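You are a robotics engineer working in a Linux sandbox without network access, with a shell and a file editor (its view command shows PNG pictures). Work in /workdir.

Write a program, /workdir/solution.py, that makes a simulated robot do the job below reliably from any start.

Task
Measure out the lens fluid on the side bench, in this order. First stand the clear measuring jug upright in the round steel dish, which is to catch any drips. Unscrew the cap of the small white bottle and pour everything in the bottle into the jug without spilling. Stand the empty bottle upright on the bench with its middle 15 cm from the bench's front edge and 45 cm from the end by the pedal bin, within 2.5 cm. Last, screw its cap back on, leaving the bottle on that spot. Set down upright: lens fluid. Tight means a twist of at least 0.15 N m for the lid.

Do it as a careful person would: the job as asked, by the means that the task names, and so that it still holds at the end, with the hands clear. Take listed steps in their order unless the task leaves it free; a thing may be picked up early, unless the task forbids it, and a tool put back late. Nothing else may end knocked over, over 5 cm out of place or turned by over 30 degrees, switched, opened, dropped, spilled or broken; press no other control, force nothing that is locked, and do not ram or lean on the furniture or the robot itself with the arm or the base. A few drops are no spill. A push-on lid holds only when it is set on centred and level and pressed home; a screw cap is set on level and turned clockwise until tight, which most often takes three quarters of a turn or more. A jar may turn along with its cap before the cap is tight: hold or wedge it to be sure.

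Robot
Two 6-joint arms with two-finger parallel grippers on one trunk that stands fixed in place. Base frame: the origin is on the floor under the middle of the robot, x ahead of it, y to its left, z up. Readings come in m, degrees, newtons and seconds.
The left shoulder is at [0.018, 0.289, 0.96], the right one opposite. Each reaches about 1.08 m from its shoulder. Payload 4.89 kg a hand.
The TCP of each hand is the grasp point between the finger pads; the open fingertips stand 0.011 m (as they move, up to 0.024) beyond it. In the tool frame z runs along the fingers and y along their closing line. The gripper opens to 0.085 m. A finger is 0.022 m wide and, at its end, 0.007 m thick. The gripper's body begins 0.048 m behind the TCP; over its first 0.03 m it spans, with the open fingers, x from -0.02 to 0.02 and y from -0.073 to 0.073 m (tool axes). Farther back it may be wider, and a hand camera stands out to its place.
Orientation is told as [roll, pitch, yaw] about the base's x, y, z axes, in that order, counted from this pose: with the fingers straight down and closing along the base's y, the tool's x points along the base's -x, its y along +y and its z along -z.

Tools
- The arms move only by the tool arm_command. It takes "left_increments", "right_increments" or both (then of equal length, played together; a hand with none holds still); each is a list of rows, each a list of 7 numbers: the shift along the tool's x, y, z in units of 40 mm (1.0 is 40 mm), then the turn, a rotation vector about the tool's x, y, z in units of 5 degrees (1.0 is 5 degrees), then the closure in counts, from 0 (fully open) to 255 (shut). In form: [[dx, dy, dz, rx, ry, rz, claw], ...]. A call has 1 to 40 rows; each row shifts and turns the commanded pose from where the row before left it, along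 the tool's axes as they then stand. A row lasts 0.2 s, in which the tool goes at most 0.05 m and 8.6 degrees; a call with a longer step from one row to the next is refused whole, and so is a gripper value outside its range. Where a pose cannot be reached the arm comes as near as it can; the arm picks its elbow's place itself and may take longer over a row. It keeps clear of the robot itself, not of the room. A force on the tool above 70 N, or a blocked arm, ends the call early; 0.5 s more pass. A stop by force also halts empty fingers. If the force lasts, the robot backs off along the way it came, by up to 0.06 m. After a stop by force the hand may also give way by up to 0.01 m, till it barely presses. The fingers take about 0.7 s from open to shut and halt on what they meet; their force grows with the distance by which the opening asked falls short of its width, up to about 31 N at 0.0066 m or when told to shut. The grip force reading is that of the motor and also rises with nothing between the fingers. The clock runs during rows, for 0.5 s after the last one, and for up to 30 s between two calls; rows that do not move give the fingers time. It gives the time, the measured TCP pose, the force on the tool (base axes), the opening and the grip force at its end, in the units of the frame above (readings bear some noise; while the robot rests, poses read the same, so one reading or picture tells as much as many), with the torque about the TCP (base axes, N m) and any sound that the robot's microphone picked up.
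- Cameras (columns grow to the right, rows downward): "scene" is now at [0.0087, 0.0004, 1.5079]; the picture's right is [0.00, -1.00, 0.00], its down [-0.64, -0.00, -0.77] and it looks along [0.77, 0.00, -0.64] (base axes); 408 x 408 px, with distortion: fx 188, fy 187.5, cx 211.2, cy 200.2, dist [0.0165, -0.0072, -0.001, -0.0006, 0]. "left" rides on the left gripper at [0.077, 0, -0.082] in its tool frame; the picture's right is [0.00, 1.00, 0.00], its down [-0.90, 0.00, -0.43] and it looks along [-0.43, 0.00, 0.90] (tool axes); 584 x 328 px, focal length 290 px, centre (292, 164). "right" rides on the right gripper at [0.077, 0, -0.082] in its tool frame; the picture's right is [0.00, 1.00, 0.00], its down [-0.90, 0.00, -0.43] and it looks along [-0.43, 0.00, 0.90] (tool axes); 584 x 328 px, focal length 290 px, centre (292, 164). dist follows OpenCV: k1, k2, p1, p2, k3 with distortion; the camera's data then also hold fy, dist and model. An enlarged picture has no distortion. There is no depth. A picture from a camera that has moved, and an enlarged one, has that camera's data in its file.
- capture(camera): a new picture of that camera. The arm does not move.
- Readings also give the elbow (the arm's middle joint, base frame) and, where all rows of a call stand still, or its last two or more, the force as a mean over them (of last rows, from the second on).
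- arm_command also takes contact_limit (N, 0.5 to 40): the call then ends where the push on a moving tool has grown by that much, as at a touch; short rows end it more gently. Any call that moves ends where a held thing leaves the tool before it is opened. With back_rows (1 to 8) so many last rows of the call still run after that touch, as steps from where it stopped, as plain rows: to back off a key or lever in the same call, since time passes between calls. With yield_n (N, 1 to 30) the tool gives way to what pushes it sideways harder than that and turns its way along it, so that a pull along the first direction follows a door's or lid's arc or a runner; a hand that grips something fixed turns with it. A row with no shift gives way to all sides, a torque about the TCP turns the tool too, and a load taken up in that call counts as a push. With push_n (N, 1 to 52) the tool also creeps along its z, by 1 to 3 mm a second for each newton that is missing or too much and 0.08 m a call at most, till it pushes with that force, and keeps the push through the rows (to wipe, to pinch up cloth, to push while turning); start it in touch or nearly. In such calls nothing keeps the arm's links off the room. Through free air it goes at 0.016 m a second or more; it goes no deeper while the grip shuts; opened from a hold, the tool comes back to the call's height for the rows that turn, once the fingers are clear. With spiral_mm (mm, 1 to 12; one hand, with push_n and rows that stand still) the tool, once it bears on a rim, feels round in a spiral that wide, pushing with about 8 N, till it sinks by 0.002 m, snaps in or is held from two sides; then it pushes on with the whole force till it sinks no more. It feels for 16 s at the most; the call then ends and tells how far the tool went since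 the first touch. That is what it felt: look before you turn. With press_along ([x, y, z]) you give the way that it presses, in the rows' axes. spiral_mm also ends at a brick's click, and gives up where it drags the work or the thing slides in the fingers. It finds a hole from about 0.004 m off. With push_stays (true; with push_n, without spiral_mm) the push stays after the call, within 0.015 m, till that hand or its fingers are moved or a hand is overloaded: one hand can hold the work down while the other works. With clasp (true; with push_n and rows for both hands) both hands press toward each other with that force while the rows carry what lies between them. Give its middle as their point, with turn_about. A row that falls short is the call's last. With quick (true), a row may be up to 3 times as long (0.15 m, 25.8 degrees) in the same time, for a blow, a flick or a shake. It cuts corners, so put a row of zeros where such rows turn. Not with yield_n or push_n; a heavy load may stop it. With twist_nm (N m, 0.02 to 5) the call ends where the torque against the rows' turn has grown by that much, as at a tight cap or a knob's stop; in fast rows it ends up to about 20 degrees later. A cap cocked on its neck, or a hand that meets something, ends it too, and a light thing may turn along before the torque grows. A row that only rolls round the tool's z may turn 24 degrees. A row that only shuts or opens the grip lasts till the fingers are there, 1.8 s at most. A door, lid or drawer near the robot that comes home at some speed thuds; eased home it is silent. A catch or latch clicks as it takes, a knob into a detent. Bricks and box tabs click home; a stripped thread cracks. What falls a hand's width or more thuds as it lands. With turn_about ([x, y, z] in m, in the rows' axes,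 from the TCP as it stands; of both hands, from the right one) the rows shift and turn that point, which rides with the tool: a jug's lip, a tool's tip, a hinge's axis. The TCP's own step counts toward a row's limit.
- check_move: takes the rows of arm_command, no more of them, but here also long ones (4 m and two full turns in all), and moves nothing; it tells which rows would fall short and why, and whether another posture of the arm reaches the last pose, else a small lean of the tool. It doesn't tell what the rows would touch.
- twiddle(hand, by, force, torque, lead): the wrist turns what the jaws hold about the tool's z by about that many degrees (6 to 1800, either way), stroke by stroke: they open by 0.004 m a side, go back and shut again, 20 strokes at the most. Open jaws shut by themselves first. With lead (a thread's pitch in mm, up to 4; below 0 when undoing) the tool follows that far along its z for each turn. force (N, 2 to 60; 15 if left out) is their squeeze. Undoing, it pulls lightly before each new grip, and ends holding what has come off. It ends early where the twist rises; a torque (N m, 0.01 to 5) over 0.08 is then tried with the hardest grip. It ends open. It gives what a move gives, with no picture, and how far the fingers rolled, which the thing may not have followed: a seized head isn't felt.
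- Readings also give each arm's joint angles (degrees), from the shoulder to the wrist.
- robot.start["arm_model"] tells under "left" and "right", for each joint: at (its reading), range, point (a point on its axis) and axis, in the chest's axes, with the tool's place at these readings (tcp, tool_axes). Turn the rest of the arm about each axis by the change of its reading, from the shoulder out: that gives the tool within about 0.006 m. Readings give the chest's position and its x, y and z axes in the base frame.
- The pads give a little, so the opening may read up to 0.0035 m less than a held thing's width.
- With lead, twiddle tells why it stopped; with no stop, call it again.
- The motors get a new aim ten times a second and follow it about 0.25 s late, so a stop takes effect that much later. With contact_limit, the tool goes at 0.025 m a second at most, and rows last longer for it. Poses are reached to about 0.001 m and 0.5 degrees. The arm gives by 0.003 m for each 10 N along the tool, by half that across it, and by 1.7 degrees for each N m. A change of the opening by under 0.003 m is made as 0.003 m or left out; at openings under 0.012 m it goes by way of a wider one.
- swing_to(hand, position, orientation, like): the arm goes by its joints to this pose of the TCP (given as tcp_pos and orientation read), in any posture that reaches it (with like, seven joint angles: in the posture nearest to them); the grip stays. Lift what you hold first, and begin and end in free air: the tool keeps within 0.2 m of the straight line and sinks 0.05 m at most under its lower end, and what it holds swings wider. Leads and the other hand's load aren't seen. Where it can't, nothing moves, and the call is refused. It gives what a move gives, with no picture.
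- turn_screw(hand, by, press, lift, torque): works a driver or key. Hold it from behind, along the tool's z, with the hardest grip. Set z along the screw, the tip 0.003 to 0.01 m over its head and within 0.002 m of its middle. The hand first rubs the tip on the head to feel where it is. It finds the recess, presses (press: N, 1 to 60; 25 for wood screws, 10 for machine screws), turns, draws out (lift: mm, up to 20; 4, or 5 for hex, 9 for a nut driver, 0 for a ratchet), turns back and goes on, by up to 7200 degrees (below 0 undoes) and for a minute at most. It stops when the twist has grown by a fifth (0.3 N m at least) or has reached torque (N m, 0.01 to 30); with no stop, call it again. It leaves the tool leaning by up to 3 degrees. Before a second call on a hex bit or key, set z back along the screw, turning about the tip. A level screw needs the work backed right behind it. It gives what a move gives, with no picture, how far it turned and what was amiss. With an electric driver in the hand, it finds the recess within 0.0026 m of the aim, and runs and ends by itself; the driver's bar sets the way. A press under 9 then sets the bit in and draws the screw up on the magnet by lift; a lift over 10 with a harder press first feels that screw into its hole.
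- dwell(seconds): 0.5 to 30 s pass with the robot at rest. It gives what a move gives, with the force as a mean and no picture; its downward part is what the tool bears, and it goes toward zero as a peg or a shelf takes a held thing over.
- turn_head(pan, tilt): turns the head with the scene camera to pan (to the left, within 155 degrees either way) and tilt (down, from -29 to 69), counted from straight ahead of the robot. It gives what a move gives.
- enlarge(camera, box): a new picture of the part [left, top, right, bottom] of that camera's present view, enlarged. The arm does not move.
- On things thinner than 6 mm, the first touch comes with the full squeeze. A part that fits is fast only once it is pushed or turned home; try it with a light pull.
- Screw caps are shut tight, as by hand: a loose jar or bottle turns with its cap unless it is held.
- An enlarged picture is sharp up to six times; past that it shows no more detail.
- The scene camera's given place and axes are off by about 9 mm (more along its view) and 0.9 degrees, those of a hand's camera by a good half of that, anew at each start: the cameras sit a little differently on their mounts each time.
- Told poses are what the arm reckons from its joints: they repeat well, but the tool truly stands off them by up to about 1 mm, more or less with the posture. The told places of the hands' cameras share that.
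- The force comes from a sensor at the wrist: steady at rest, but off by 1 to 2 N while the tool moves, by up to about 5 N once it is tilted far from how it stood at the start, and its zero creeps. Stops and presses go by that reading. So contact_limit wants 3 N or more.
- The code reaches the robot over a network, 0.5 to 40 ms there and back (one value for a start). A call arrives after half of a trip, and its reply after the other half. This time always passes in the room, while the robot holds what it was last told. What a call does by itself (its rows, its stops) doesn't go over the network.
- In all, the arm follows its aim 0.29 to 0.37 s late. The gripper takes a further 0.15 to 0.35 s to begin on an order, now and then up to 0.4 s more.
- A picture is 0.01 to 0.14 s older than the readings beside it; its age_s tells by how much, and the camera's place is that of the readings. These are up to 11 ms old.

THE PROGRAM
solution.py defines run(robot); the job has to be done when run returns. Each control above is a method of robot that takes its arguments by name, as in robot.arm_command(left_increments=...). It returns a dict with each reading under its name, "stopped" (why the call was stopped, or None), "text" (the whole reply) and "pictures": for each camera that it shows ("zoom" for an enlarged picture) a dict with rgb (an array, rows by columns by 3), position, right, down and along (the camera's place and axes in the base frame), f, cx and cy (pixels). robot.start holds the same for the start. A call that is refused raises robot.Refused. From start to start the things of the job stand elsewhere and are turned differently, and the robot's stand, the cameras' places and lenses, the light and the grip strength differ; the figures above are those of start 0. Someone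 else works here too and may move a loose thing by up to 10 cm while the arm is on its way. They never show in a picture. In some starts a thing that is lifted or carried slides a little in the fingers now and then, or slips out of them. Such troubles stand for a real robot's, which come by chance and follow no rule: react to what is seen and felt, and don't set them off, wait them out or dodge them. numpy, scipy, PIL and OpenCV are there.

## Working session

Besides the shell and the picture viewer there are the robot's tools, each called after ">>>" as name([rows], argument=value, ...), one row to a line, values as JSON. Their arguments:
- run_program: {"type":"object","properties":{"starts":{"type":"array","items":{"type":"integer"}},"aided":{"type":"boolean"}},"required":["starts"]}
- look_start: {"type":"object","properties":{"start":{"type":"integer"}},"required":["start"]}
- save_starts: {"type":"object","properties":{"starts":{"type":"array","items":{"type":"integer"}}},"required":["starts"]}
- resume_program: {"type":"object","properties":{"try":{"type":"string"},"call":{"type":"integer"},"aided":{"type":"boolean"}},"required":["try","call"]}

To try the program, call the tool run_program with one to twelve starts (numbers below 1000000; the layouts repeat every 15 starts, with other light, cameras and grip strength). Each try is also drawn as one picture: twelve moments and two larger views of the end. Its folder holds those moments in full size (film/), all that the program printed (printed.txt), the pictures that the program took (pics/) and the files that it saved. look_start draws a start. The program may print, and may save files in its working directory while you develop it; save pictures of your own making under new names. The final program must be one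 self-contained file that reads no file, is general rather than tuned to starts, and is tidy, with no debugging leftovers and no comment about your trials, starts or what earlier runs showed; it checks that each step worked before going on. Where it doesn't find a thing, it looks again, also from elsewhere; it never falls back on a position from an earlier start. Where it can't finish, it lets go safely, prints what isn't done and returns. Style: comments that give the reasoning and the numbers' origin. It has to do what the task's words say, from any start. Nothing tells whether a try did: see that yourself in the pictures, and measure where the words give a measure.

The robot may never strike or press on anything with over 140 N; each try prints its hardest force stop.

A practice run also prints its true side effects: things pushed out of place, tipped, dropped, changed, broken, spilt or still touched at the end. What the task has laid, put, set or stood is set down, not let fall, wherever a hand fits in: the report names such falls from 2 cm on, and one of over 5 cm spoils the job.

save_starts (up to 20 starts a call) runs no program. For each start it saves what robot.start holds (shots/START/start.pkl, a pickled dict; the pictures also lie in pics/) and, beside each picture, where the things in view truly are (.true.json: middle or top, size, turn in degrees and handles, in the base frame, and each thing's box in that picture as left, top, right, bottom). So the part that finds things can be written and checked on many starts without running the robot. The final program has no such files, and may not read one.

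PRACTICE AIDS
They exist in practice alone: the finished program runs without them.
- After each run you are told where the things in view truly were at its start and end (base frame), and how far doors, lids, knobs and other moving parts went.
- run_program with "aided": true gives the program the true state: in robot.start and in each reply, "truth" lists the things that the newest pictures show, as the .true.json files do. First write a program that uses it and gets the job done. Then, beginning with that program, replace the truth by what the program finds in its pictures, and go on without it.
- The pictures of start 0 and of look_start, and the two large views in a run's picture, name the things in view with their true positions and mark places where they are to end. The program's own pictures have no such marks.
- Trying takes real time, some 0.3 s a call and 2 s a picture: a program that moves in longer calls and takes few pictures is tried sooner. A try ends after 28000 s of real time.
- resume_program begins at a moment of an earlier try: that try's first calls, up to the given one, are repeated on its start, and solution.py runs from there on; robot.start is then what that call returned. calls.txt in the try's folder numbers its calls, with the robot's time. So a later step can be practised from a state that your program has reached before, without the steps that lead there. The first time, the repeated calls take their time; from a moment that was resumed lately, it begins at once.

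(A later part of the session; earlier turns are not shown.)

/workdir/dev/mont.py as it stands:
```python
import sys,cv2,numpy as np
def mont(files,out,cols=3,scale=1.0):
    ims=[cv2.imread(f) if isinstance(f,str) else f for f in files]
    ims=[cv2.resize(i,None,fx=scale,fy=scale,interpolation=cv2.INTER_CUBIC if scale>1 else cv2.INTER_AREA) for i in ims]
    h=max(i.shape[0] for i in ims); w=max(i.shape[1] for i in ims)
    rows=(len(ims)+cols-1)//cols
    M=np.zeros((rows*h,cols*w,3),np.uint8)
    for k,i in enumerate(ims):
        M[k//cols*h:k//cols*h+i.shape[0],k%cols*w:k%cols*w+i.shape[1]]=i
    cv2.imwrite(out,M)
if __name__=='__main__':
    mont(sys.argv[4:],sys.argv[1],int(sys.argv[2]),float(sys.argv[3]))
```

```bash
cd /workdir; cat > dev/base.py <<'E'
import numpy as np, cv2, pickle
from scipy.spatial.transform import Rotation as Rot
R_DOWN = np.diag([-1.0, 1.0, -1.0])
def rot(axis, deg):
    a = np.asarray(axis, float)
    return Rot.from_rotvec(a / np.linalg.norm(a) * np.radians(deg)).as_matrix()
def rpy_to_R(rpy): return Rot.from_euler('xyz', rpy, degrees=True).as_matrix() @ R_DOWN
def R_to_rpy(R): return Rot.from_matrix(R @ R_DOWN).as_euler('xyz', degrees=True)
Z=np.array([0,0,1.0])
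class Bot:
    def __init__(s, robot):
        s.r = robot; s.last = robot.start; s.claw = {'left': 0, 'right': 0}; s.log=[]
    def pose(s, h):
        return np.array(s.last[h + '_tcp_pos']), rpy_to_R(s.last[h + '_orientation'])
    def rows(s, h, poses, step=0.03, turn=7.0, start=None):
        p, R = start or s.pose(h); out = []
        for q, Q in poses:
            q=np.asarray(q,float)
            rv = Rot.from_matrix(R.T @ Q).as_rotvec()
            n = max(1, int(np.ceil(max(np.linalg.norm(q - p) / step, np.degrees(np.linalg.norm(rv)) / turn))))
            d = (q - p) / n
            for i in range(n):
                out.append([*(R.T @ d / 0.04), *(np.degrees(rv) / n / 5), s.claw[h]])
                R = R @ Rot.from_rotvec(rv / n).as_matrix()
            p = q
        return [[float(v) for v in r] for r in out]
    def cmd(s, h, rows, **kw):
        for i in range(0, len(rows), 40):
            s.last = s.r.arm_command(**{h + '_increments': rows[i:i + 40]}, **kw)
            if s.last['stopped']: print('STOP', s.last['stopped']); break
        return s.last
    def move(s, h, p, R=None, step=0.03, turn=7.0, **kw):
        R = s.pose(h)[1] if R is None else R
        return s.cmd(h, s.rows(h, [(p, R)], step, turn), **kw)
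    def grip(s, h, c):
        s.claw[h] = c
        return s.cmd(h, [[0,0,0,0,0,0,c]]*3)
    def show(s,h,tag=''):
        l=s.last
        print(tag,'t',l['time'],h,l[h+'_tcp_pos'],l[h+'_orientation'],'F',l[h+'_force'],'M',l[h+'_moment'],'w',l[h+'_width'],'ff',l[h+'_finger_force'],'q',l[h+'_joint angles'],l['stopped'])
    def snap(s,cam,tag='',box=None):
        r = s.r.capture(camera=cam) if box is None else s.r.enlarge(camera=cam,box=[float(b) for b in box])
        pic = r['pictures'][cam if box is None else 'zoom']
        s.log.append(dict(tag=tag,cam=cam,box=box,pic=pic,truth=r.get('truth'),state={k:v for k,v in s.last.items() if k not in('pictures','text','arm_model')}))
        return r
    def save(s):
        pickle.dump(s.log,open('log.pkl','wb'))
def project(pic,P):
    d=np.asarray(P,float)-pic['position']
    z=d@pic['along']
    return np.stack([pic['cx']+pic['f']*(d@pic['right'])/z, pic['cy']+pic.get('fy',pic['f'])*(d@pic['down'])/z],-1)
def thing(tr,name):
    tr=tr['things'] if isinstance(tr,dict) else tr
    for t in tr:
        if t['name']==name: return t
E
cat > dev/e1.py <<'E'
def run(robot):
    b=Bot(robot)
    T=robot.start['truth']; print(T)
    jug=np.array(thing(T,'measuring jug')['centre']); dish=np.array(thing(T,'steel parts dish')['centre']); bot=np.array(thing(T,'lens fluid bottle')['centre'])
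    sc=robot.start['pictures']['scene']
    for n,P,h in (('jug',jug,34),('dish',dish,34),('bot',bot,20)):
        u,v=project(sc,P); r=b.snap('scene',n,[u-h,v-h,u+h,v+h])
    print(r['text']); print({k:(v if k!='rgb' else v.shape) for k,v in r['pictures']['zoom'].items()}); print(r.keys())
    r=b.snap('scene','bench',[100,140,408,240])
    print({k:(v if k!='rgb' else v.shape) for k,v in r['pictures']['zoom'].items()})
    r=b.move('right',[jug[0]-0.02,jug[1],1.12],R_DOWN); print(r['text']); print(r.keys(), r['pictures'].keys())
    b.snap('right','jug')
    r=b.snap('right','jugz',[146,20,438,312]); print({k:(v if k!='rgb' else v.shape) for k,v in r['pictures']['zoom'].items()})
    b.move('right',[dish[0]-0.06,dish[1],1.08],R_DOWN); b.show('right')
    b.snap('right','dish')
    b.move('right',[0.55,-0.35,1.2],R_DOWN)
    b.move('left',[bot[0]-0.06,bot[1],1.03],R_DOWN); b.show('left')
    b.snap('left','bot')
    for c in (60,120,180,230,255):
        b.grip('left',c); b.show('left',c)
        b.snap('left','claw%d'%c)
    b.save()
E
cat dev/base.py dev/e1.py > solution.py
```

```text
(no output)
```

>>> run_program(starts=[0], aided=true)

```text
start 0: the program ran to its end; ended at 20 s after 22 calls; force stops 0; side effects: none; picture: runs/003_start0/film.png
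truly, at the start (base frame, m): measuring jug middle [0.685, -0.37, 0.922], turned 180.0 degrees; steel parts dish middle [0.818, -0.135, 0.871], turned -79.0 degrees; lens fluid bottle middle [0.625, 0.095, 0.905], turned 119.0 degrees; side bench top [0.82, -0.2, 0.85], turned -180.0 degrees; lid middle [0.625, 0.095, 0.954], turned 119.0 degrees
truly, at the end (base frame, m): measuring jug middle [0.685, -0.37, 0.922], turned 180.0 degrees; steel parts dish middle [0.818, -0.135, 0.871], turned -79.0 degrees; lens fluid bottle middle [0.625, 0.095, 0.905], turned 119.0 degrees; side bench top [0.82, -0.2, 0.85], turned -180.0 degrees; lid middle [0.625, 0.095, 0.954], turned 119.0 degrees; clamp bar middle [0.75, 0.2, 0.858], turned -100.0 degrees; wire brush middle [0.76, 0.36, 0.87], turned -172.0 degrees; felt wax applicator middle [0.9, 0.02, 0.874], turned -180.0 degrees; sponge middle [0.72, -0.52, 0.866]; degreaser spray trigger middle [0.889, -0.54, 1.03], turned to -0.0 degrees (shut 0.0, open 20.0)
truly, parts that move: degreaser spray trigger turns from 0 (shut) to 20 (open) degrees: -0 at the start, -0 to -0 on the way, -0 at the end
nt: [0.05, 0.05, 0.02]
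left_width: 0.0853
left_finger_force: 0.1
left_joint angles: [17.8, -3.6, 0.0, 78.2, 74.6, 90.0, 17.8]
left_elbow: [0.0329, 0.421, 1.384]
right_tcp_pos: [0.6658, -0.3707, 1.1201]
right_orientation: [0.1, 0.1, 0.0]
right_force: [0.3, 0.8, 0.0]
right_moment: [-0.11, 0.05, 0.0]
right_width: 0.0853
right_finger_force: 0.0
right_joint angles: [-8.1, 13.8, 0.0, 77.8, 91.5, 89.9, -8.1]
right_elbow: [0.1611, -0.4271, 1.3731]
right joints allow a turn about the tool's z of: [180.0, -160.0]
chest position: [-0.0, 0.0, 0.9601]
chest axes: [[1.0, 0.0, 0.0], [0.0, 1.0, 0.0], [0.0, 0.0, 1.0]]
head pan, tilt: [0.2, 40.1]
dict_keys(['stopped', 'text', 'time', 'left_tcp_pos', 'left_orientation', 'left_force', 'left_moment', 'left_width', 'left_finger_force', 'left_joint angles', 'left_elbow', 'right_tcp_pos', 'right_orientation', 'right_force', 'right_moment', 'right_width', 'right_finger_force', 'right_joint angles', 'right_elbow', "right joints allow a turn about the tool's z of", 'chest position', 'chest axes', 'head pan, tilt', 'truth', 'pictures']) dict_keys([])
{'position': array([ 0.5893, -0.3708,  1.2017]), 'right': array([-6.0e-04,  1.0e+00,  2.5e-03]), 'down': array([ 9.032e-01, -6.000e-04,  4.292e-01]), 'along': array([ 0.4292,  0.0025, -0.9032]), 'f': 325.3, 'cx': 292.0, 'cy': 161.8, 'age_s': 0.045, 'rgb': (328, 584, 3)}
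 t 5.7 right [0.7572, -0.1346, 1.0799] [0.0, 0.1, 0.0] F [-0.2, 0.3, 0.2] M [-0.02, -0.04, 0.01] w 0.0853 ff 0.1 q [12.0, 36.0, 0.0, 51.3, 87.3, 90.0, 12.0] None
 t 11.1 left [0.5646, 0.0949, 1.029] [0.1, 0.1, 0.0] F [0.0, -0.7, 0.5] M [0.1, -0.01, -0.01] w 0.0853 ff 0.0 q [19.9, 14.5, 0.0, 90.3, 104.6, 90.0, 19.9] None
60 t 13.0 left [0.5645, 0.0949, 1.0298] [0.1, 0.1, 0.0] F [0.0, -1.1, 0.3] M [0.14, 0.02, 0.01] w 0.0653 ff 0.1 q [19.9, 14.5, 0.0, 90.2, 104.6, 90.0, 19.9] None
120 t 14.9 left [0.5645, 0.0949, 1.0298] [0.1, 0.1, 0.0] F [-0.1, -1.0, 0.7] M [0.14, -0.01, 0.01] w 0.0452 ff 0.0 q [19.9, 14.5, 0.0, 90.2, 104.6, 90.0, 19.9] None
180 t 16.7 left [0.5645, 0.0949, 1.0298] [0.1, 0.1, 0.0] F [-0.1, -1.3, 0.3] M [0.17, -0.01, 0.01] w 0.0252 ff 0.1 q [19.9, 14.5, 0.0, 90.2, 104.6, 90.0, 19.9] None
230 t 18.4 left [0.5645, 0.0949, 1.0298] [0.1, 0.1, 0.0] F [-0.1, -1.1, 0.3] M [0.15, -0.02, 0.0] w 0.0088 ff 0.1 q [19.9, 14.5, 0.0, 90.2, 104.6, 90.0, 19.9] None
255 t 20.1 left [0.5645, 0.0949, 1.0298] [0.1, 0.1, 0.0] F [-0.1, -1.0, 0.2] M [0.13, 0.0, 0.01] w 0.0 ff 25.5 q [19.9, 14.5, 0.0, 90.2, 104.6, 90.0, 19.9] None
```

```bash
cd /workdir; ls runs/003_start0 runs/003_start0/*/; cat runs/003_start0/calls.txt; head -c 3500 runs/003_start0/printed.txt; python3 dev/mont.py v/a.png 3 1 $(ls runs/003_start0/pics/*.png | tail -n +4| head -12)
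```

```text
runs/003_start0:
calls.txt
film
film.png
log.pkl
pics
printed.txt
solution.py

runs/003_start0/film/:
00_0s.png
01_0s.png
02_6s.png
03_6s.png
04_6s.png
05_11s.png
06_11s.png
07_17s.png
08_17s.png
09_17s.png
10_20s.png
11_20s.png

runs/003_start0/pics/:
000_left.json
000_left.png
000_right.json
000_right.png
000_scene.json
000_scene.png
001_zoom.json
001_zoom.png
002_zoom.json
002_zoom.png
003_zoom.json
003_zoom.png
004_zoom.json
004_zoom.png
006_right.json
006_right.png
007_zoom.json
007_zoom.png
010_right.json
010_right.png
014_left.json
014_left.png
016_left.json
016_left.png
018_left.json
018_left.png
021_left.json
021_left.png
023_left.json
023_left.png
025_left.json
025_left.png
1 0.0 s enlarge
2 0.1 s enlarge
3 0.1 s enlarge
4 0.1 s enlarge
5 3.2 s arm_command
6 3.2 s capture
7 3.2 s enlarge
8 5.7 s arm_command
9 5.7 s capture
10 8.6 s arm_command
11 11.1 s arm_command
12 11.1 s capture
13 13.0 s arm_command
14 13.0 s capture
15 14.9 s arm_command
16 15.0 s capture
17 16.7 s arm_command
18 16.7 s capture
19 18.4 s arm_command
20 18.4 s capture
21 20.1 s arm_command
22 20.1 s capture
[{'name': 'measuring jug', 'centre': [0.685, -0.37, 0.922], 'size': [0.173, 0.12, 0.145], 'yaw': 180.0, 'tilt': 0, 'foot_top_z': [0.85, 0.995], 'handles': [[0.605, -0.37, 0.93]]}, {'name': 'steel parts dish', 'centre': [0.818, -0.135, 0.871], 'size': [0.15, 0.146, 0.042], 'yaw': -79.0, 'tilt': 0, 'foot_top_z': [0.85, 0.892]}, {'name': 'lens fluid bottle', 'centre': [0.625, 0.095, 0.905], 'size': [0.054, 0.054, 0.11], 'yaw': 119.0, 'tilt': 0, 'foot_top_z': [0.85, 0.96]}, {'name': 'side bench', 'top': [0.82, -0.2, 0.85], 'size': [0.42, 1.24], 'yaw': -180.0}, {'name': 'lid', 'centre': [0.625, 0.095, 0.954], 'size': [0.028, 0.028, 0.019], 'yaw': 119.0, 'tilt': 0, 'foot_top_z':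 [0.944, 0.963]}]
10.17 times; it has an f, cx and cy of its own
{'position': array([8.7000e-03, 4.0000e-04, 1.5079e+00]), 'right': array([ 0.0035, -1.    ,  0.    ]), 'down': array([-0.644 , -0.0022, -0.765 ]), 'along': array([ 0.765 ,  0.0027, -0.644 ]), 'f': 1912.3, 'cx': 409.2, 'cy': 60.7, 'age_s': 0.047, 'rgb': (408, 408, 3)}
dict_keys(['stopped', 'text', '10.17 times; it has an f, cx and cy of its own', 'truth', 'pictures'])
{'position': array([8.7000e-03, 4.0000e-04, 1.5079e+00]), 'right': array([ 0.0035, -1.    ,  0.    ]), 'down': array([-0.644 , -0.0022, -0.765 ]), 'along': array([ 0.765 ,  0.0027, -0.644 ]), 'f': 250.7, 'cx': 147.3, 'cy': 217.4, 'age_s': 0.034, 'rgb': (408, 408, 3)}
time: 3.2
left_tcp_pos: [0.4487, 0.1541, 1.2456]
left_orientation: [0.0, 0.0, 0.0]
left_force: [0.3, -0.3, 0.0]
left_moment: [0.05, 0.05, 0.02]
left_width: 0.0853
left_finger_force: 0.1
left_joint angles: [17.8, -3.6, 0.0, 78.2, 74.6, 90.0, 17.8]
left_elbow: [0.0329, 0.421, 1.384]
right_tcp_pos: [0.6658, -0.3707, 1.1201]
right_orientation: [0.1, 0.1, 0.0]
right_force: [0.3, 0.8, 0.0]
right_moment: [-0.11, 0.05, 0.0]
right_width: 0.0853
right_finger_force: 0.0
right_joint angles: [-8.1, 13.8, 0.0, 77.8, 91.5, 89.9, -8.1]
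right_elbow: [0.1611, -0.4271, 1.3731]
right joints allow a turn about the tool's z of: [180.0, -160.0]
chest position: [-0.0, 0.0, 0.9601]
chest axes: [[1.0, 0.0, 0.0], [0.0, 1.0, 0.0], [0.0, 0.0, 1.0]]
head pan, tilt: [0.2, 40.1]
dict_keys(['stopped', 'text', 'time', 'left_tcp_pos', 'left_orientation', 'left_force', 'left_moment', 'left_width', 'left_finger_force', 'left_joint angles', 'left_elbow', 'right_tcp_pos', 'right_orientation', 'right_force', 'right_moment', 'right_width', 'right_finger_force', 'right_joint angles', 'right_elbow', "right joints allow a turn about the tool's z of", 'chest position', 'chest axes', 'head pan, tilt', 'truth', 'pictures']) dict_keys([])
{'position': array([ 0.5893, -0.3708,  1.2017]), 'right': array([-6.0e-04,  1.0e+00,  2.5e-03]), 'down': array([ 9.032e-01, -6.000e-04,  4.292e-01]), 'along': array([ 0.4292,  0.0025, -0.9032]), 'f': 325.3, 'cx': 292.0, 'cy': 161.8, 'age_s': 0.045, 'rgb': (328, 584, 3)}
 t 5.7 right [0.7572, -0.1346, 1.0799] [0.0, 0.1, 0.0] F [-0.2, 0.3, 0.2] M [-0.02, -0.04, 0.01] w 0.0853 ff 0.1 q [12.0, 36.0, 0.0, 51.3, 87.3, 90.0, 12.0] None
 t 11.1 left [0.5646, 0.0949, 1.029] [0.1, 0.1, 0.0] F [0.0, -0.7, 0.5] M [0.1, -0.01, -0.01] w 0.0853 ff 0.0 q [19.9, 14.5, 0.0, 90.3, 104.6, 90.0, 19.9] None
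60 t 13.0 left [0.5645, 0.0949, 1.0298] [0.1, 0.1, 0.0] F [0.0, -1.1, 0.3] M [0.14, 0.02, 0.01] w 0.0653 ff 0.1 q [19.9, 14.5, 0.0, 90.2, 104.6, 90.0, 19.9] None
120 t 14.9 left [0.5645, 0.0949, 1.0298] [0.1, 0.1, 0.0] F [-0.1, -1.0, 0.7] M [0.14, -0.01, 0.01] w 0.0452 ff 0.0 q [19.9, 14.5, 0.0, 90.2, 104.6, 90
```

View /workdir/v/a.png

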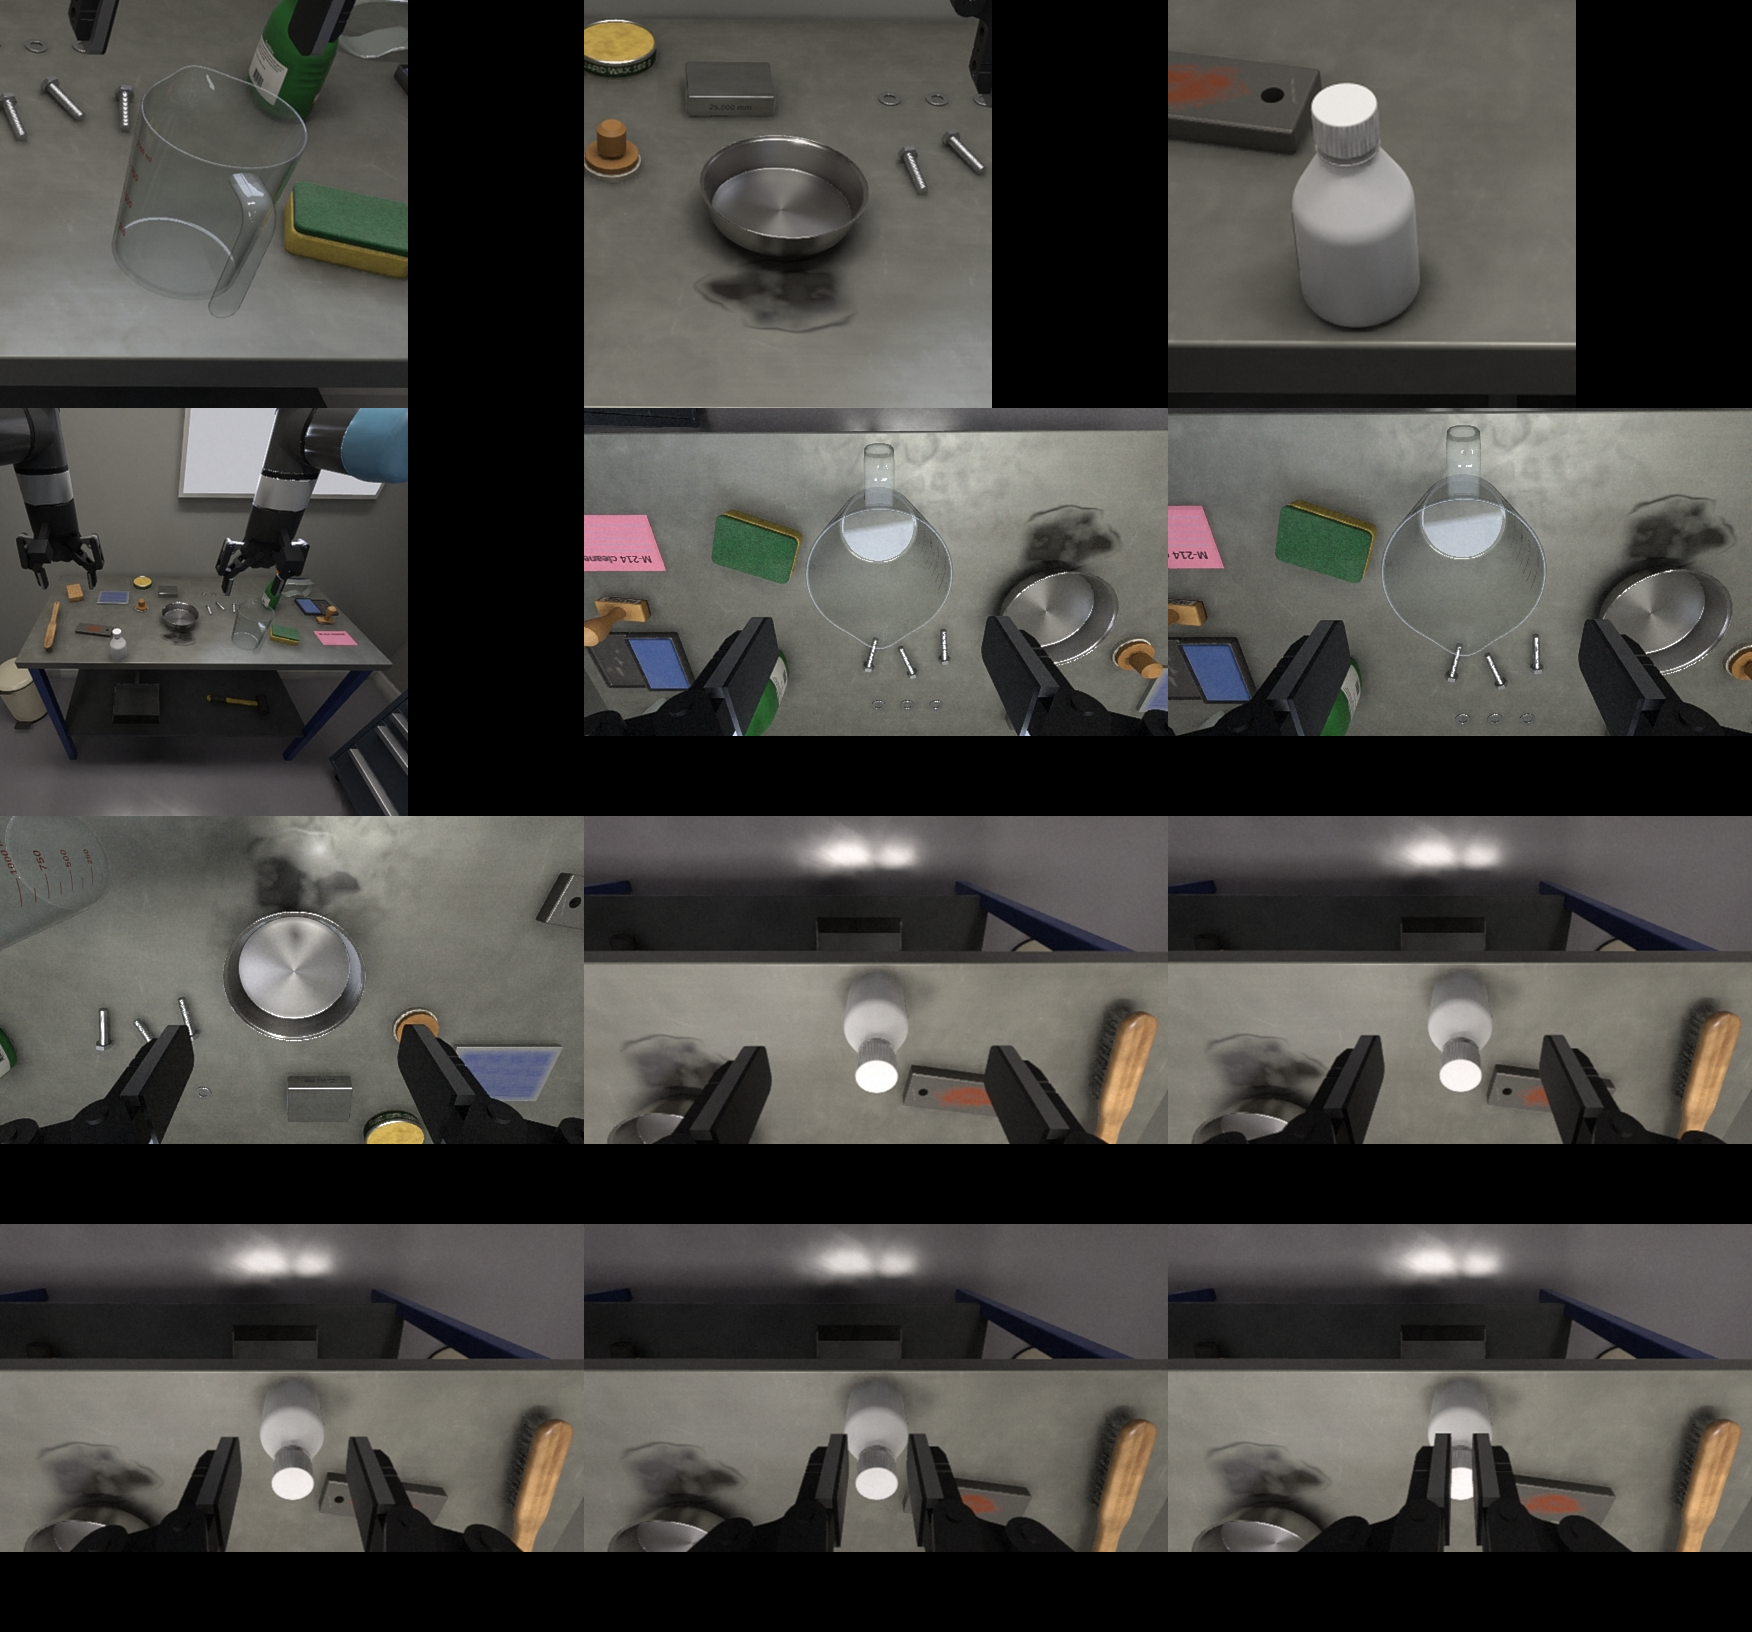

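View /workdir/runs/003_start0/film.png

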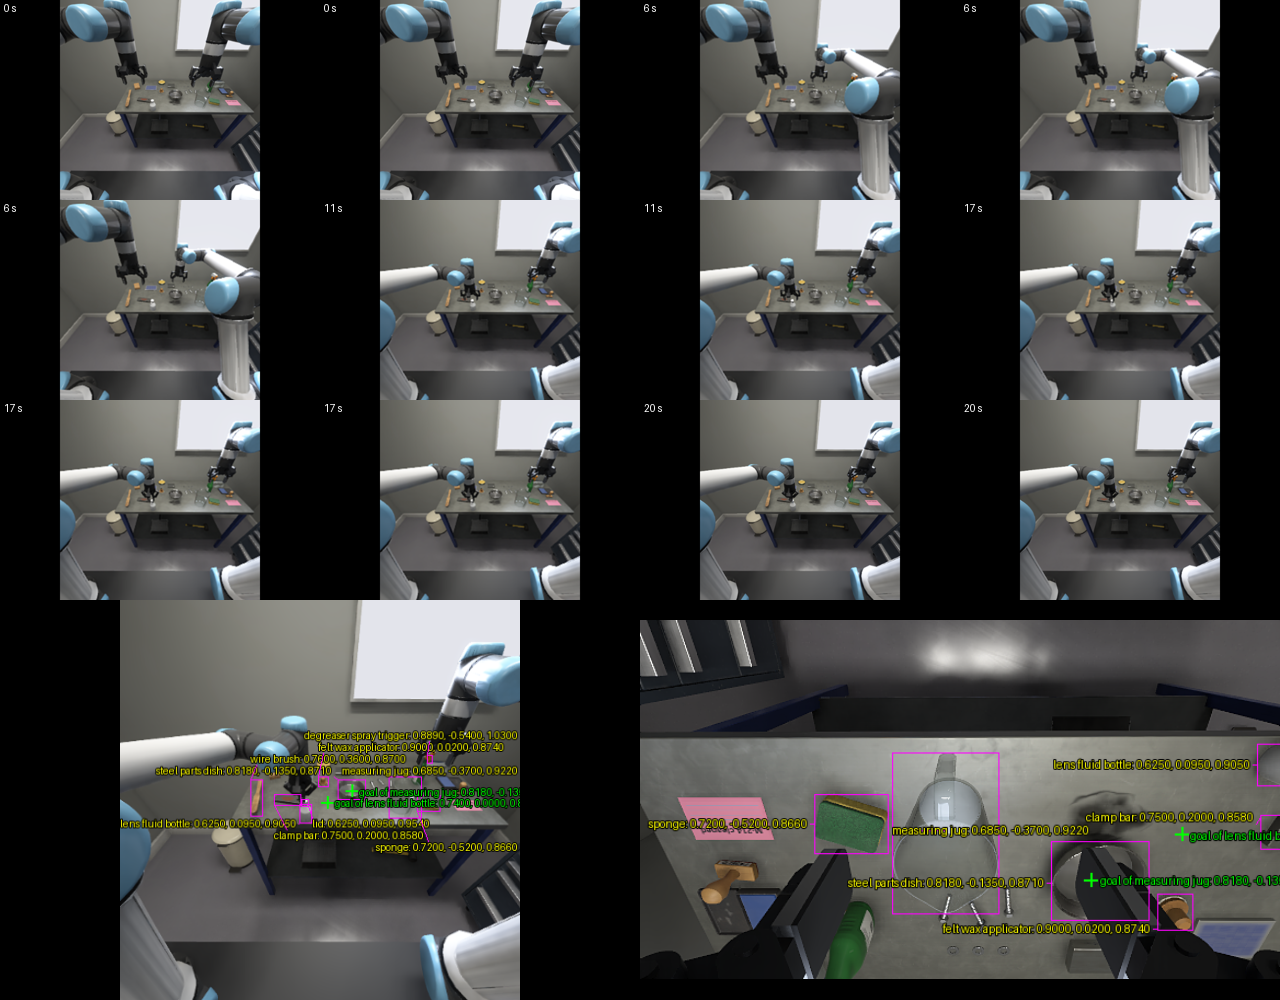

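```bash
cd /workdir; cat >> dev/base.py <<'E'
class Kin:
    def __init__(s, start, h):
        m = start['arm_model'][h]; c = np.array(start['chest position'])
        s.at = np.array(m['at']); s.range = np.array(m['range']); s.point = np.array(m['point']) + c
        s.axis = np.array(m['axis']); s.tcp = np.array(m['tcp']) + c
        u,_,vt=np.linalg.svd(np.array(m['tool_axes']).T); s.R = u@vt
        s.live=[0,1,3,4,5,6]
    def fk(s, q):
        R = np.eye(3); t = np.zeros(3); pts = []; axes = []
        for i in s.live:
            pts.append(R @ s.point[i] + t); axes.append(R @ s.axis[i])
            Q = rot(s.axis[i], q[i] - s.at[i])
            t = t + R @ (s.point[i] - Q @ s.point[i]); R = R @ Q
        return R @ s.tcp + t, R @ s.R, np.array(pts), np.array(axes)
    def ik(s, p, R, q0, n=60):
        q = np.array(q0, float)
        for _ in range(n):
            x, Q, pts, axes = s.fk(q)
            e = np.r_[p - x, 0.3*Rot.from_matrix(R @ Q.T).as_rotvec()]
            if np.linalg.norm(e) < 1e-4: return q
            J = np.r_[np.cross(axes, x - pts).T, 0.3*axes.T]
            d = np.degrees(J.T @ np.linalg.solve(J @ J.T + 1e-5 * np.eye(6), e))
            q[s.live] += d * min(1, 20 / np.abs(d).max())
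def side_R(az, dip):
    z = np.array([np.cos(np.radians(dip)), 0, -np.sin(np.radians(dip))]); y = np.array([0, -1.0, 0])
    return rot(Z, az) @ np.c_[np.cross(y, z), y, z]
def down_R(yaw): return rot(Z,yaw)@R_DOWN
E
cat > dev/t1.py <<'E'
from base import *
s=pickle.load(open('../shots/0/start.pkl','rb'))
K=Kin(s,'left'); KR=Kin(s,'right')
np.set_printoptions(precision=3,suppress=True,linewidth=200)
print(KR.fk([12.0, 36.0, 0.0, 51.3, 87.3, 90.0, 12.0])[0])
for P in ([0.74,0,0.895],[0.79,-0.05,0.895],[0.565,0.066,0.895],[0.47,0.1,0.92],[0.846,0.236,0.895],[0.64,0.26,0.895],[0.54,0.26,0.895],[0.6,0.2,1.15],[0.95,-0.1,0.895]):
  for az in (0,-20,-40,-60):
    q=K.ik(np.array(P),side_R(az,12),[15,20,0,110,30,-80,0])
    print(P,az,q, None if q is None else K.fk(q)[2][3:].round(2).tolist())
for P in ([0.74,0,0.96],[0.79,0,1.06],[0.846,0.236,0.96],[0.87,0,0.96],[0.64,0.26,0.96],[0.64,0.26,1.06],[0.88,-0.115,1.05],[0.95,-0.115,1.05],[0.88,-0.175,1.05],[0.85,-0.4,1.05]):
    print(P,KR.ik(np.array(P),R_DOWN,[12,36,0,51,87,90,12]))
E
cd dev; python3 t1.py
```

```text
[ 0.757 -0.135  1.08 ]
[0.74, 0, 0.895] 0 [  30.8     44.289    0.      80.204   20.593 -120.053    7.065] [[0.59, 0.1, 1.04], [0.52, -0.01, 1.04], [0.6, -0.0, 0.92]]
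[0.74, 0, 0.895] -20 [ 22.95   39.287   0.     89.576  26.847 -92.882   0.615] [[0.59, 0.19, 1.04], [0.54, 0.07, 1.04], [0.61, 0.05, 0.92]]
[0.74, 0, 0.895] -40 [ 14.569  39.173   0.     89.88   25.806 -65.159  -5.644] [[0.61, 0.27, 1.04], [0.58, 0.15, 1.04], [0.63, 0.09, 0.92]]
[0.74, 0, 0.895] -60 [  8.091  44.369   0.     80.499  15.854 -39.658 -14.853] [[0.67, 0.33, 1.04], [0.65, 0.2, 1.04], [0.67, 0.12, 0.92]]
[0.79, -0.05, 0.895] 0 [  32.292   53.211    0.      62.876   11.973 -121.5      7.485] [[0.64, 0.04, 1.04], [0.57, -0.06, 1.04], [0.65, -0.05, 0.92]]
[0.79, -0.05, 0.895] -20 [ 25.394  47.286   0.     74.302  19.535 -95.273   1.126] [[0.64, 0.14, 1.04], [0.59, 0.02, 1.04], [0.66, -0.0, 0.92]]
[0.79, -0.05, 0.895] -40 [ 17.903  46.824   0.     75.252  19.154 -68.407  -4.822] [[0.67, 0.22, 1.04], [0.63, 0.1, 1.04], [0.68, 0.04, 0.92]]
[0.79, -0.05, 0.895] -60 [ 11.846  52.103   0.     65.333   9.761 -43.223 -13.068] [[0.73, 0.27, 1.04], [0.7, 0.15, 1.04], [0.72, 0.07, 0.92]]
[0.565, 0.066, 0.895] 0 [  35.309   26.969    0.     112.252   34.622 -124.424    8.377] [[0.42, 0.16, 1.04], [0.35, 0.05, 1.04], [0.43, 0.07, 0.92]]
[0.565, 0.066, 0.895] -20 [ 24.107  21.289   0.    121.701  40.958 -94.014   0.857] [[0.41, 0.25, 1.04], [0.36, 0.14, 1.04], [0.43, 0.11, 0.92]]
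[0.565, 0.066, 0.895] -40 [ 11.41   20.452   0.    123.229  40.07  -62.087  -6.462] [[0.43, 0.34, 1.04], [0.41, 0.21, 1.04], [0.46, 0.16, 0.92]]
[0.565, 0.066, 0.895] -60 [  2.23   25.551   0.    115.618  29.425 -34.158 -18.26 ] [[0.49, 0.4, 1.04], [0.48, 0.27, 1.04], [0.5, 0.19, 0.92]]
[0.47, 0.1, 0.92] 0 [  39.986   15.803    0.     124.68    34.977 -128.942    9.892] [[0.34, 0.18, 1.07], [0.25, 0.08, 1.07], [0.33, 0.1, 0.95]]
[0.47, 0.1, 0.92] -20 [ 25.758   7.815   0.    135.193  40.949 -95.628   1.201] [[0.32, 0.29, 1.07], [0.27, 0.17, 1.07], [0.34, 0.15, 0.95]]
[0.47, 0.1, 0.92] -40 [  8.122   5.668   0.    137.986  39.601 -58.892  -7.361] [[0.33, 0.37, 1.07], [0.31, 0.25, 1.07], [0.36, 0.19, 0.95]]
[0.47, 0.1, 0.92] -60 [ -3.755  12.597   0.    130.745  27.664 -28.677 -22.864] [[0.39, 0.43, 1.06], [0.39, 0.31, 1.06], [0.4, 0.22, 0.95]]
[0.846, 0.236, 0.895] 0 [  5.166  40.356   0.     87.564  25.871 -95.05    1.079] [[0.64, 0.36, 1.04], [0.63, 0.23, 1.04], [0.71, 0.24, 0.92]]
[0.846, 0.236, 0.895] -20 [ -3.145  39.861   0.     88.565  25.408 -67.386  -5.076] [[0.64, 0.44, 1.04], [0.65, 0.32, 1.04], [0.72, 0.28, 0.92]]
[0.846, 0.236, 0.895] -40 [ -9.752  44.657   0.     79.867  16.31  -41.702 -13.797] [[0.67, 0.52, 1.04], [0.7, 0.39, 1.04], [0.74, 0.33, 0.92]]
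[0.846, 0.236, 0.895] -60 [-13.358  57.345   0.     57.366 -11.881 -20.416 -34.824] [[0.76, 0.58, 1.03], [0.79, 0.45, 1.03], [0.78, 0.36, 0.92]]
[0.64, 0.26, 0.895] 0 [  4.301  19.84    0.    124.076  41.881 -94.204   0.897] [[0.43, 0.39, 1.04], [0.42, 0.26, 1.04], [0.5, 0.26, 0.92]]
[0.64, 0.26, 0.895] -20 [ -8.967  18.892   0.    125.764  40.999 -61.72   -6.563] [[0.42, 0.47, 1.04], [0.44, 0.34, 1.04], [0.51, 0.31, 0.92]]
[0.64, 0.26, 0.895] -40 [-18.486  24.091   0.    118.213  30.155 -33.493 -18.749] [[0.45, 0.54, 1.04], [0.49, 0.42, 1.04], [0.53, 0.35, 0.92]]
[0.64, 0.26, 0.895] -60 [-22.341  38.976   0.     99.203  -9.751 -14.206 -57.117] [[0.55, 0.61, 1.0], [0.6, 0.5, 1.0], [0.57, 0.38, 0.92]]
[0.54, 0.26, 0.895] 0 [  5.972  10.323   0.    138.434  46.692 -95.838   1.247] [[0.34, 0.38, 1.04], [0.32, 0.26, 1.04], [0.4, 0.26, 0.92]]
[0.54, 0.26, 0.895] -20 [-12.727   8.195   0.    141.527  45.54  -58.071  -7.608] [[0.31, 0.47, 1.04], [0.34, 0.35, 1.04], [0.41, 0.31, 0.92]]
[0.54, 0.26, 0.895] -40 [-25.115  15.029   0.    133.976  32.2   -27.457 -24.142] [[0.35, 0.55, 1.03], [0.4, 0.43, 1.03], [0.43, 0.35, 0.92]]
[0.54, 0.26, 0.895] -60 [-28.646  36.51    0.    115.272 -21.905 -12.078 -83.538] [[0.45, 0.62, 0.96], [0.51, 0.51, 0.96], [0.47, 0.38, 0.92]]
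[0.6, 0.2, 1.15] 0 [  15.033   -1.449    0.     104.277    0.415 -104.693    3.197] [[0.42, 0.32, 1.3], [0.38, 0.19, 1.3], [0.46, 0.2, 1.18]]
[0.6, 0.2, 1.15] -20 [  0.938  -5.524   0.    108.091  -0.109 -71.367  -4.107] [[0.4, 0.41, 1.3], [0.4, 0.28, 1.3], [0.47, 0.25, 1.18]]
[0.6, 0.2, 1.15] -40 [-10.798  -1.367   0.    104.629  -5.328 -40.709 -14.298] [[0.43, 0.48, 1.3], [0.45, 0.36, 1.3], [0.49, 0.29, 1.18]]
[0.6, 0.2, 1.15] -60 [-16.46   12.034   0.     92.967 -27.245 -18.016 -40.811] [[0.51, 0.55, 1.27], [0.55, 0.42, 1.27], [0.53, 0.32, 1.18]]
[0.95, -0.1, 0.895] 0 None None
[0.95, -0.1, 0.895] -20 [ 23.695  78.526   0.     11.706 -11.794 -93.61    0.771] [[0.8, 0.09, 1.04], [0.75, -0.03, 1.04], [0.82, -0.05, 0.92]]
[0.95, -0.1, 0.895] -40 [ 17.788  79.186   0.     10.394 -13.352 -68.295  -4.85 ] [[0.83, 0.17, 1.04], [0.79, 0.05, 1.04], [0.84, -0.01, 0.92]]
[0.95, -0.1, 0.895] -60 None None
[0.74, 0, 0.96] [22.044 44.959  0.    53.657 98.617 90.003 22.041]
[0.79, 0, 1.06] [20.753 56.492  0.    17.607 74.101 90.003 20.75 ]
[0.846, 0.236, 0.96] None
[0.87, 0, 0.96] None
[0.64, 0.26, 0.96] None
[0.64, 0.26, 1.06] None
[0.88, -0.115, 1.05] None
[0.95, -0.115, 1.05] None
[0.88, -0.175, 1.05] [ 7.621 62.963  0.     6.296 69.262 90.003  7.618]
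[0.85, -0.4, 1.05] [-8.319 42.515  0.    44.744 87.261 90.003 -8.322]
```

```bash
cd /workdir; cat > dev/e2.py <<'E'
def run(robot):
    b=Bot(robot)
    K=Kin(robot.start,'left'); KR=Kin(robot.start,'right')
    P=np.array([0.60,0.12,1.15]); R=side_R(-10,0)
    q=K.ik(P,R,[15,20,0,110,30,-80,0]); print(q)
    b.move('right',[0.45,-0.35,1.25],R_DOWN)
    b.last=robot.swing_to(hand='left',position=P.tolist(),orientation=R_to_rpy(R).tolist(),like=q.tolist()); b.show('left','swing')
    b.move('left',P,side_R(0,0)); b.show('left')
    b.snap('left','l')
    P2=np.array([0.53,-0.15,1.12]); R=side_R(60,0)
    q=KR.ik(P2,R,[15,20,0,110,30,-80,0]); print(q)
    b.last=robot.swing_to(hand='right',position=P2.tolist(),orientation=R_to_rpy(R).tolist(),like=q.tolist()); b.show('right','swing')
    def z(cam,P,h,tag):
        pic=b.snap(cam,tag+'_full')['pictures'][cam]
        u,v=project(pic,P); return [u-h,v-h,u+h,v+h]
    b.move('right',[0.42,-0.2,1.17],side_R(65,-15)); b.show('right')
    b.move('left',P,side_R(-25,0)); b.show('left')
    C=P+side_R(-25,0)@[0.02,0,-0.08]
    bx=z('right',C,70,'r'); bs=z('scene',C,50,'s')
    b.snap('right','side_open',bx); b.snap('scene','top_open',bs)
    b.move('left',P,side_R(-25,0)@rot(Z,90)); b.show('left')
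    b.snap('right','flat_open',bx)
    b.grip('left',94); b.snap('right','flat54',bx)
    b.grip('left',171); b.snap('right','flat28',bx); b.snap('scene','top28',bs)
    b.save()
E
cat dev/base.py dev/e2.py > solution.py
```

```text
(no output)
```

>>> run_program(starts=[0], aided=true)

```text
start 0: the program ran to its end; ended at 21 s after 18 calls; force stops 0; side effects: none; picture: runs/004_start0/film.png
truly, at the start (base frame, m): measuring jug middle [0.685, -0.37, 0.922], turned 180.0 degrees; steel parts dish middle [0.818, -0.135, 0.871], turned -79.0 degrees; lens fluid bottle middle [0.625, 0.095, 0.905], turned 119.0 degrees; side bench top [0.82, -0.2, 0.85], turned -180.0 degrees; lid middle [0.625, 0.095, 0.954], turned 119.0 degrees
truly, at the end (base frame, m): measuring jug middle [0.685, -0.37, 0.922], turned 180.0 degrees; steel parts dish middle [0.818, -0.135, 0.871], turned -79.0 degrees; lens fluid bottle middle [0.625, 0.095, 0.905], turned 119.0 degrees; side bench top [0.82, -0.2, 0.85], turned -180.0 degrees; lid middle [0.625, 0.095, 0.954], turned 119.0 degrees; clamp bar middle [0.75, 0.2, 0.858], turned -100.0 degrees; wire brush middle [0.76, 0.36, 0.87], turned -172.0 degrees; felt wax applicator middle [0.9, 0.02, 0.874], turned -180.0 degrees
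[ 2.08344857e+01  7.73126250e-01  0.00000000e+00  1.09389904e+02
  2.01613054e+01 -1.00831058e+02  2.73371796e-03]
swing t 6.5 left [0.6005, 0.1199, 1.1499] [32.9, 89.9, -157.1] F [0.0, 4.0, -3.7] M [0.01, -0.57, -0.55] w 0.0853 ff 0.0 q [20.8, 0.8, 0.0, 109.3, 20.0, -100.9, 0.1] None
 t 7.6 left [0.5987, 0.1197, 1.1504] [25.4, 89.8, -154.7] F [0.6, 4.4, -3.2] M [0.1, -0.5, -0.64] w 0.0853 ff 0.0 q [26.8, 4.3, 0.0, 105.5, 19.6, -116.7, 0.2] None
[-1.24250019e+01 -3.79095788e+00  0.00000000e+00  1.18538042e+02
  2.47349153e+01 -1.75724250e+01 -1.35143669e-02]
swing t 10.6 right [0.5302, -0.1502, 1.1197] [130.7, 90.0, 10.8] F [-1.1, 0.3, -1.8] M [0.22, -0.1, -0.12] w 0.0853 ff 0.0 q [-12.5, -3.7, 0.0, 118.5, 24.9, -17.5, 0.1] None
 t 12.5 right [0.4194, -0.2002, 1.1702] [-179.7, 75.3, 65.0] F [-0.2, -0.4, -1.3] M [0.16, -0.03, 0.01] w 0.0853 ff 0.1 q [-29.3, -21.8, 0.0, 155.6, 148.5, -15.2, 105.3] None
 t 14.0 left [0.6004, 0.1202, 1.1495] [-112.9, 89.5, 42.2] F [-0.2, 4.3, -6.1] M [-0.27, -0.83, -0.53] w 0.0853 ff 0.0 q [10.9, -2.1, 0.0, 112.4, 20.5, -76.0, -0.4] None
 t 17.4 left [0.6004, 0.1204, 1.1495] [-89.9, 0.2, 64.9] F [0.2, 5.1, -5.5] M [-0.24, -0.76, -0.66] w 0.0853 ff 0.0 q [10.7, -2.1, 0.0, 112.3, 20.0, -75.6, -89.9] None
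```

```bash
cd /workdir/dev; cat > t2.py <<'E'
from base import *
from mont import mont
L=pickle.load(open('../runs/004_start0/log.pkl','rb'))
out=[]
for e in L:
    if e['tag'] not in('side_open','flat_open','flat54','flat28','top_open','top28'): continue
    st=e['state']; p=np.array(st['left_tcp_pos']); R=rpy_to_R(st['left_orientation']); pic=e['pic']
    ax=0 if e['tag'] in('side_open','top28') else 1
    s=0.0005
    zz,aa=np.meshgrid(np.arange(-0.24,0.04,s),np.arange(0.13,-0.09,-s))
    P=p+zz[...,None]*R[:,2]+aa[...,None]*R[:,ax]
    uv=project(pic,P).astype(np.float32)
    im=cv2.remap(pic['rgb'][...,::-1].copy(),uv[...,0],uv[...,1],cv2.INTER_CUBIC)
    im=(255*(im/255.)**0.6).astype(np.uint8)
    for z in np.arange(-0.24,0.04,0.02):
        for a in np.arange(-0.08,0.13,0.02):
            cv2.circle(im,(int((z+.24)/s),int((.13-a)/s)),2 if abs(a)<1e-6 or abs(z)<1e-6 or abs(z+.1)<1e-6 else 1,(0,0,255),-1)
    print(e['tag'],(R.T@(pic['position']-p)).round(3))
    out.append(im)
mont(out,'../v/a.png',3,1)
E
python3 t2.py
```

```text
side_open [ 0.078  0.464 -0.029]
top_open [ 0.363  0.355 -0.485]
flat_open [ 0.465 -0.073 -0.027]
flat54 [ 0.465 -0.073 -0.027]
flat28 [ 0.465 -0.073 -0.027]
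top28 [ 0.36  -0.357 -0.486]
```

View /workdir/v/a.png

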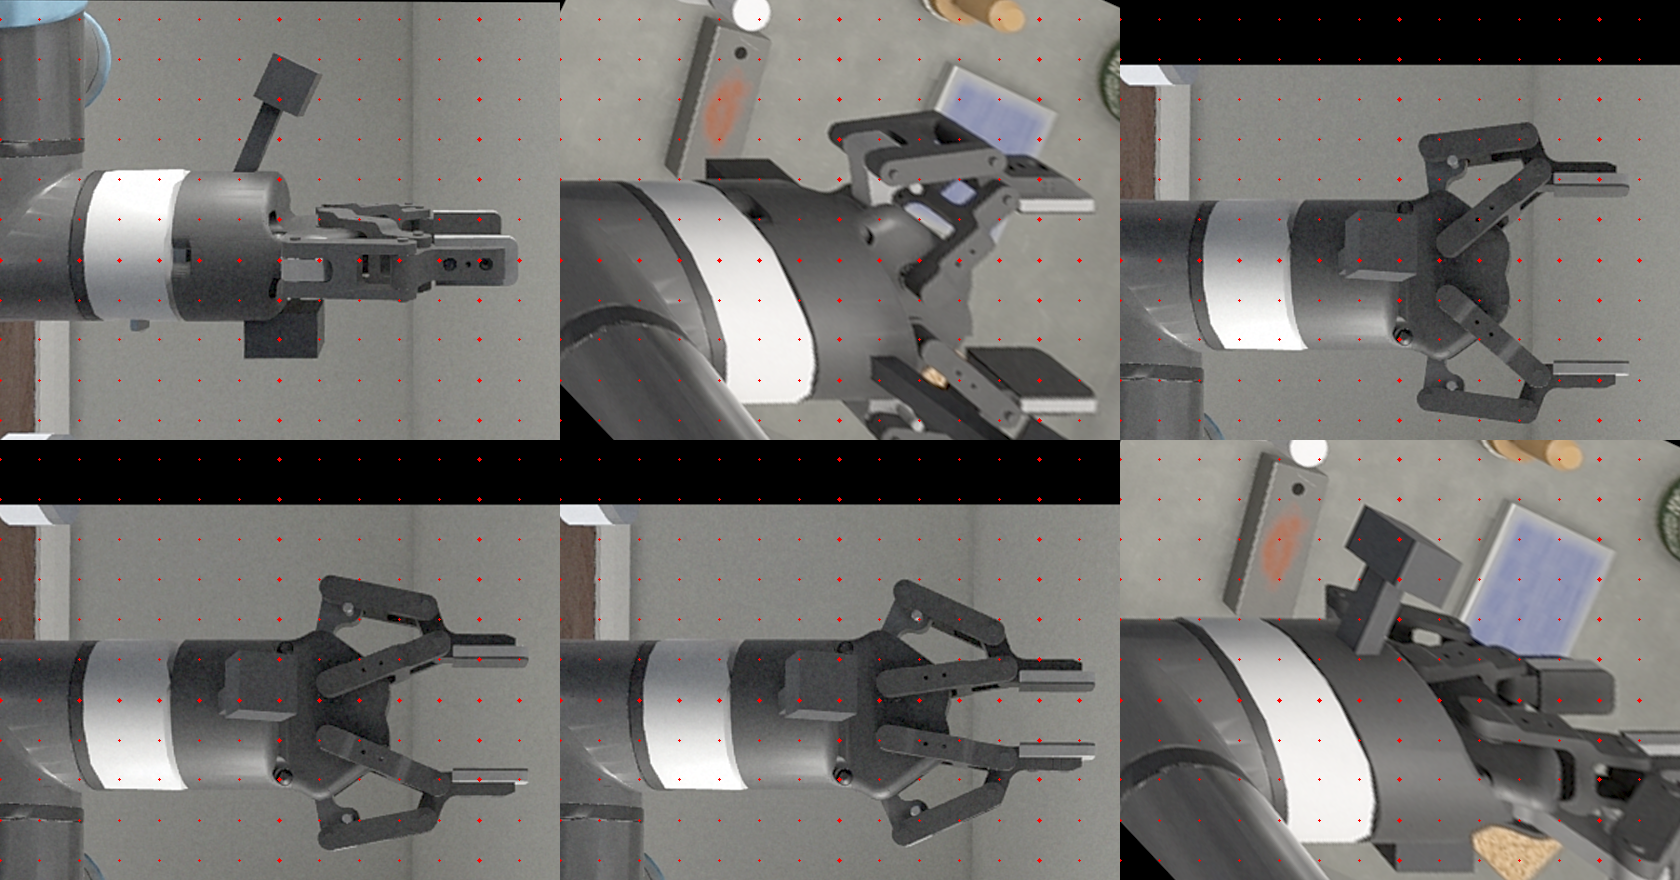

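```bash
cd /workdir/dev; cat > t3.py <<'E'
from base import *
from mont import mont
L=pickle.load(open('../runs/003_start0/log.pkl','rb'))
def rect(pic,o,a,b,h=0.11,s=0.0005,g=0.02):
    n=int(h/s); i=np.arange(-n,n)*s
    aa,bb=np.meshgrid(i,-i)
    P=np.array(o)+aa[...,None]*np.array(a)+bb[...,None]*np.array(b)
    uv=project(pic,P).astype(np.float32)
    im=cv2.remap(pic['rgb'][...,::-1].copy(),uv[...,0],uv[...,1],cv2.INTER_CUBIC)
    k=int(h/g)
    for x in range(-k,k+1):
        for y in range(-k,k+1):
            cv2.circle(im,(int(round(n+x*g/s)),int(round(n+y*g/s))),2 if x==0 or y==0 else 1,(0,0,255),-1)
    return im
g=lambda cam,tag:[e for e in L if e['tag']==tag and e['cam']==cam][0]['pic']
out=[rect(g('right','jugz'),[0.685,-0.37,0.995],[0,-1,0],[1,0,0]),rect(g('right','dish'),[0.818,-0.135,0.892],[0,-1,0],[1,0,0]),rect(g('right','dish'),[0.818,-0.135,0.852],[0,-1,0],[1,0,0]),
rect(g('scene','jug'),[0.685,-0.37,0.92],[1,0,0],[0,0,1]),rect(g('scene','jug'),[0.685,-0.37,0.85],[0,-1,0],[1,0,0]),rect(g('scene','bot'),[0.625,0.095,0.91],[0.15,-0.99,0],[0,0,1],0.088,0.0004,0.01)]
mont(out,'../v/a.png',3,1)
E
python3 t3.py
```

```text
(no output)
```

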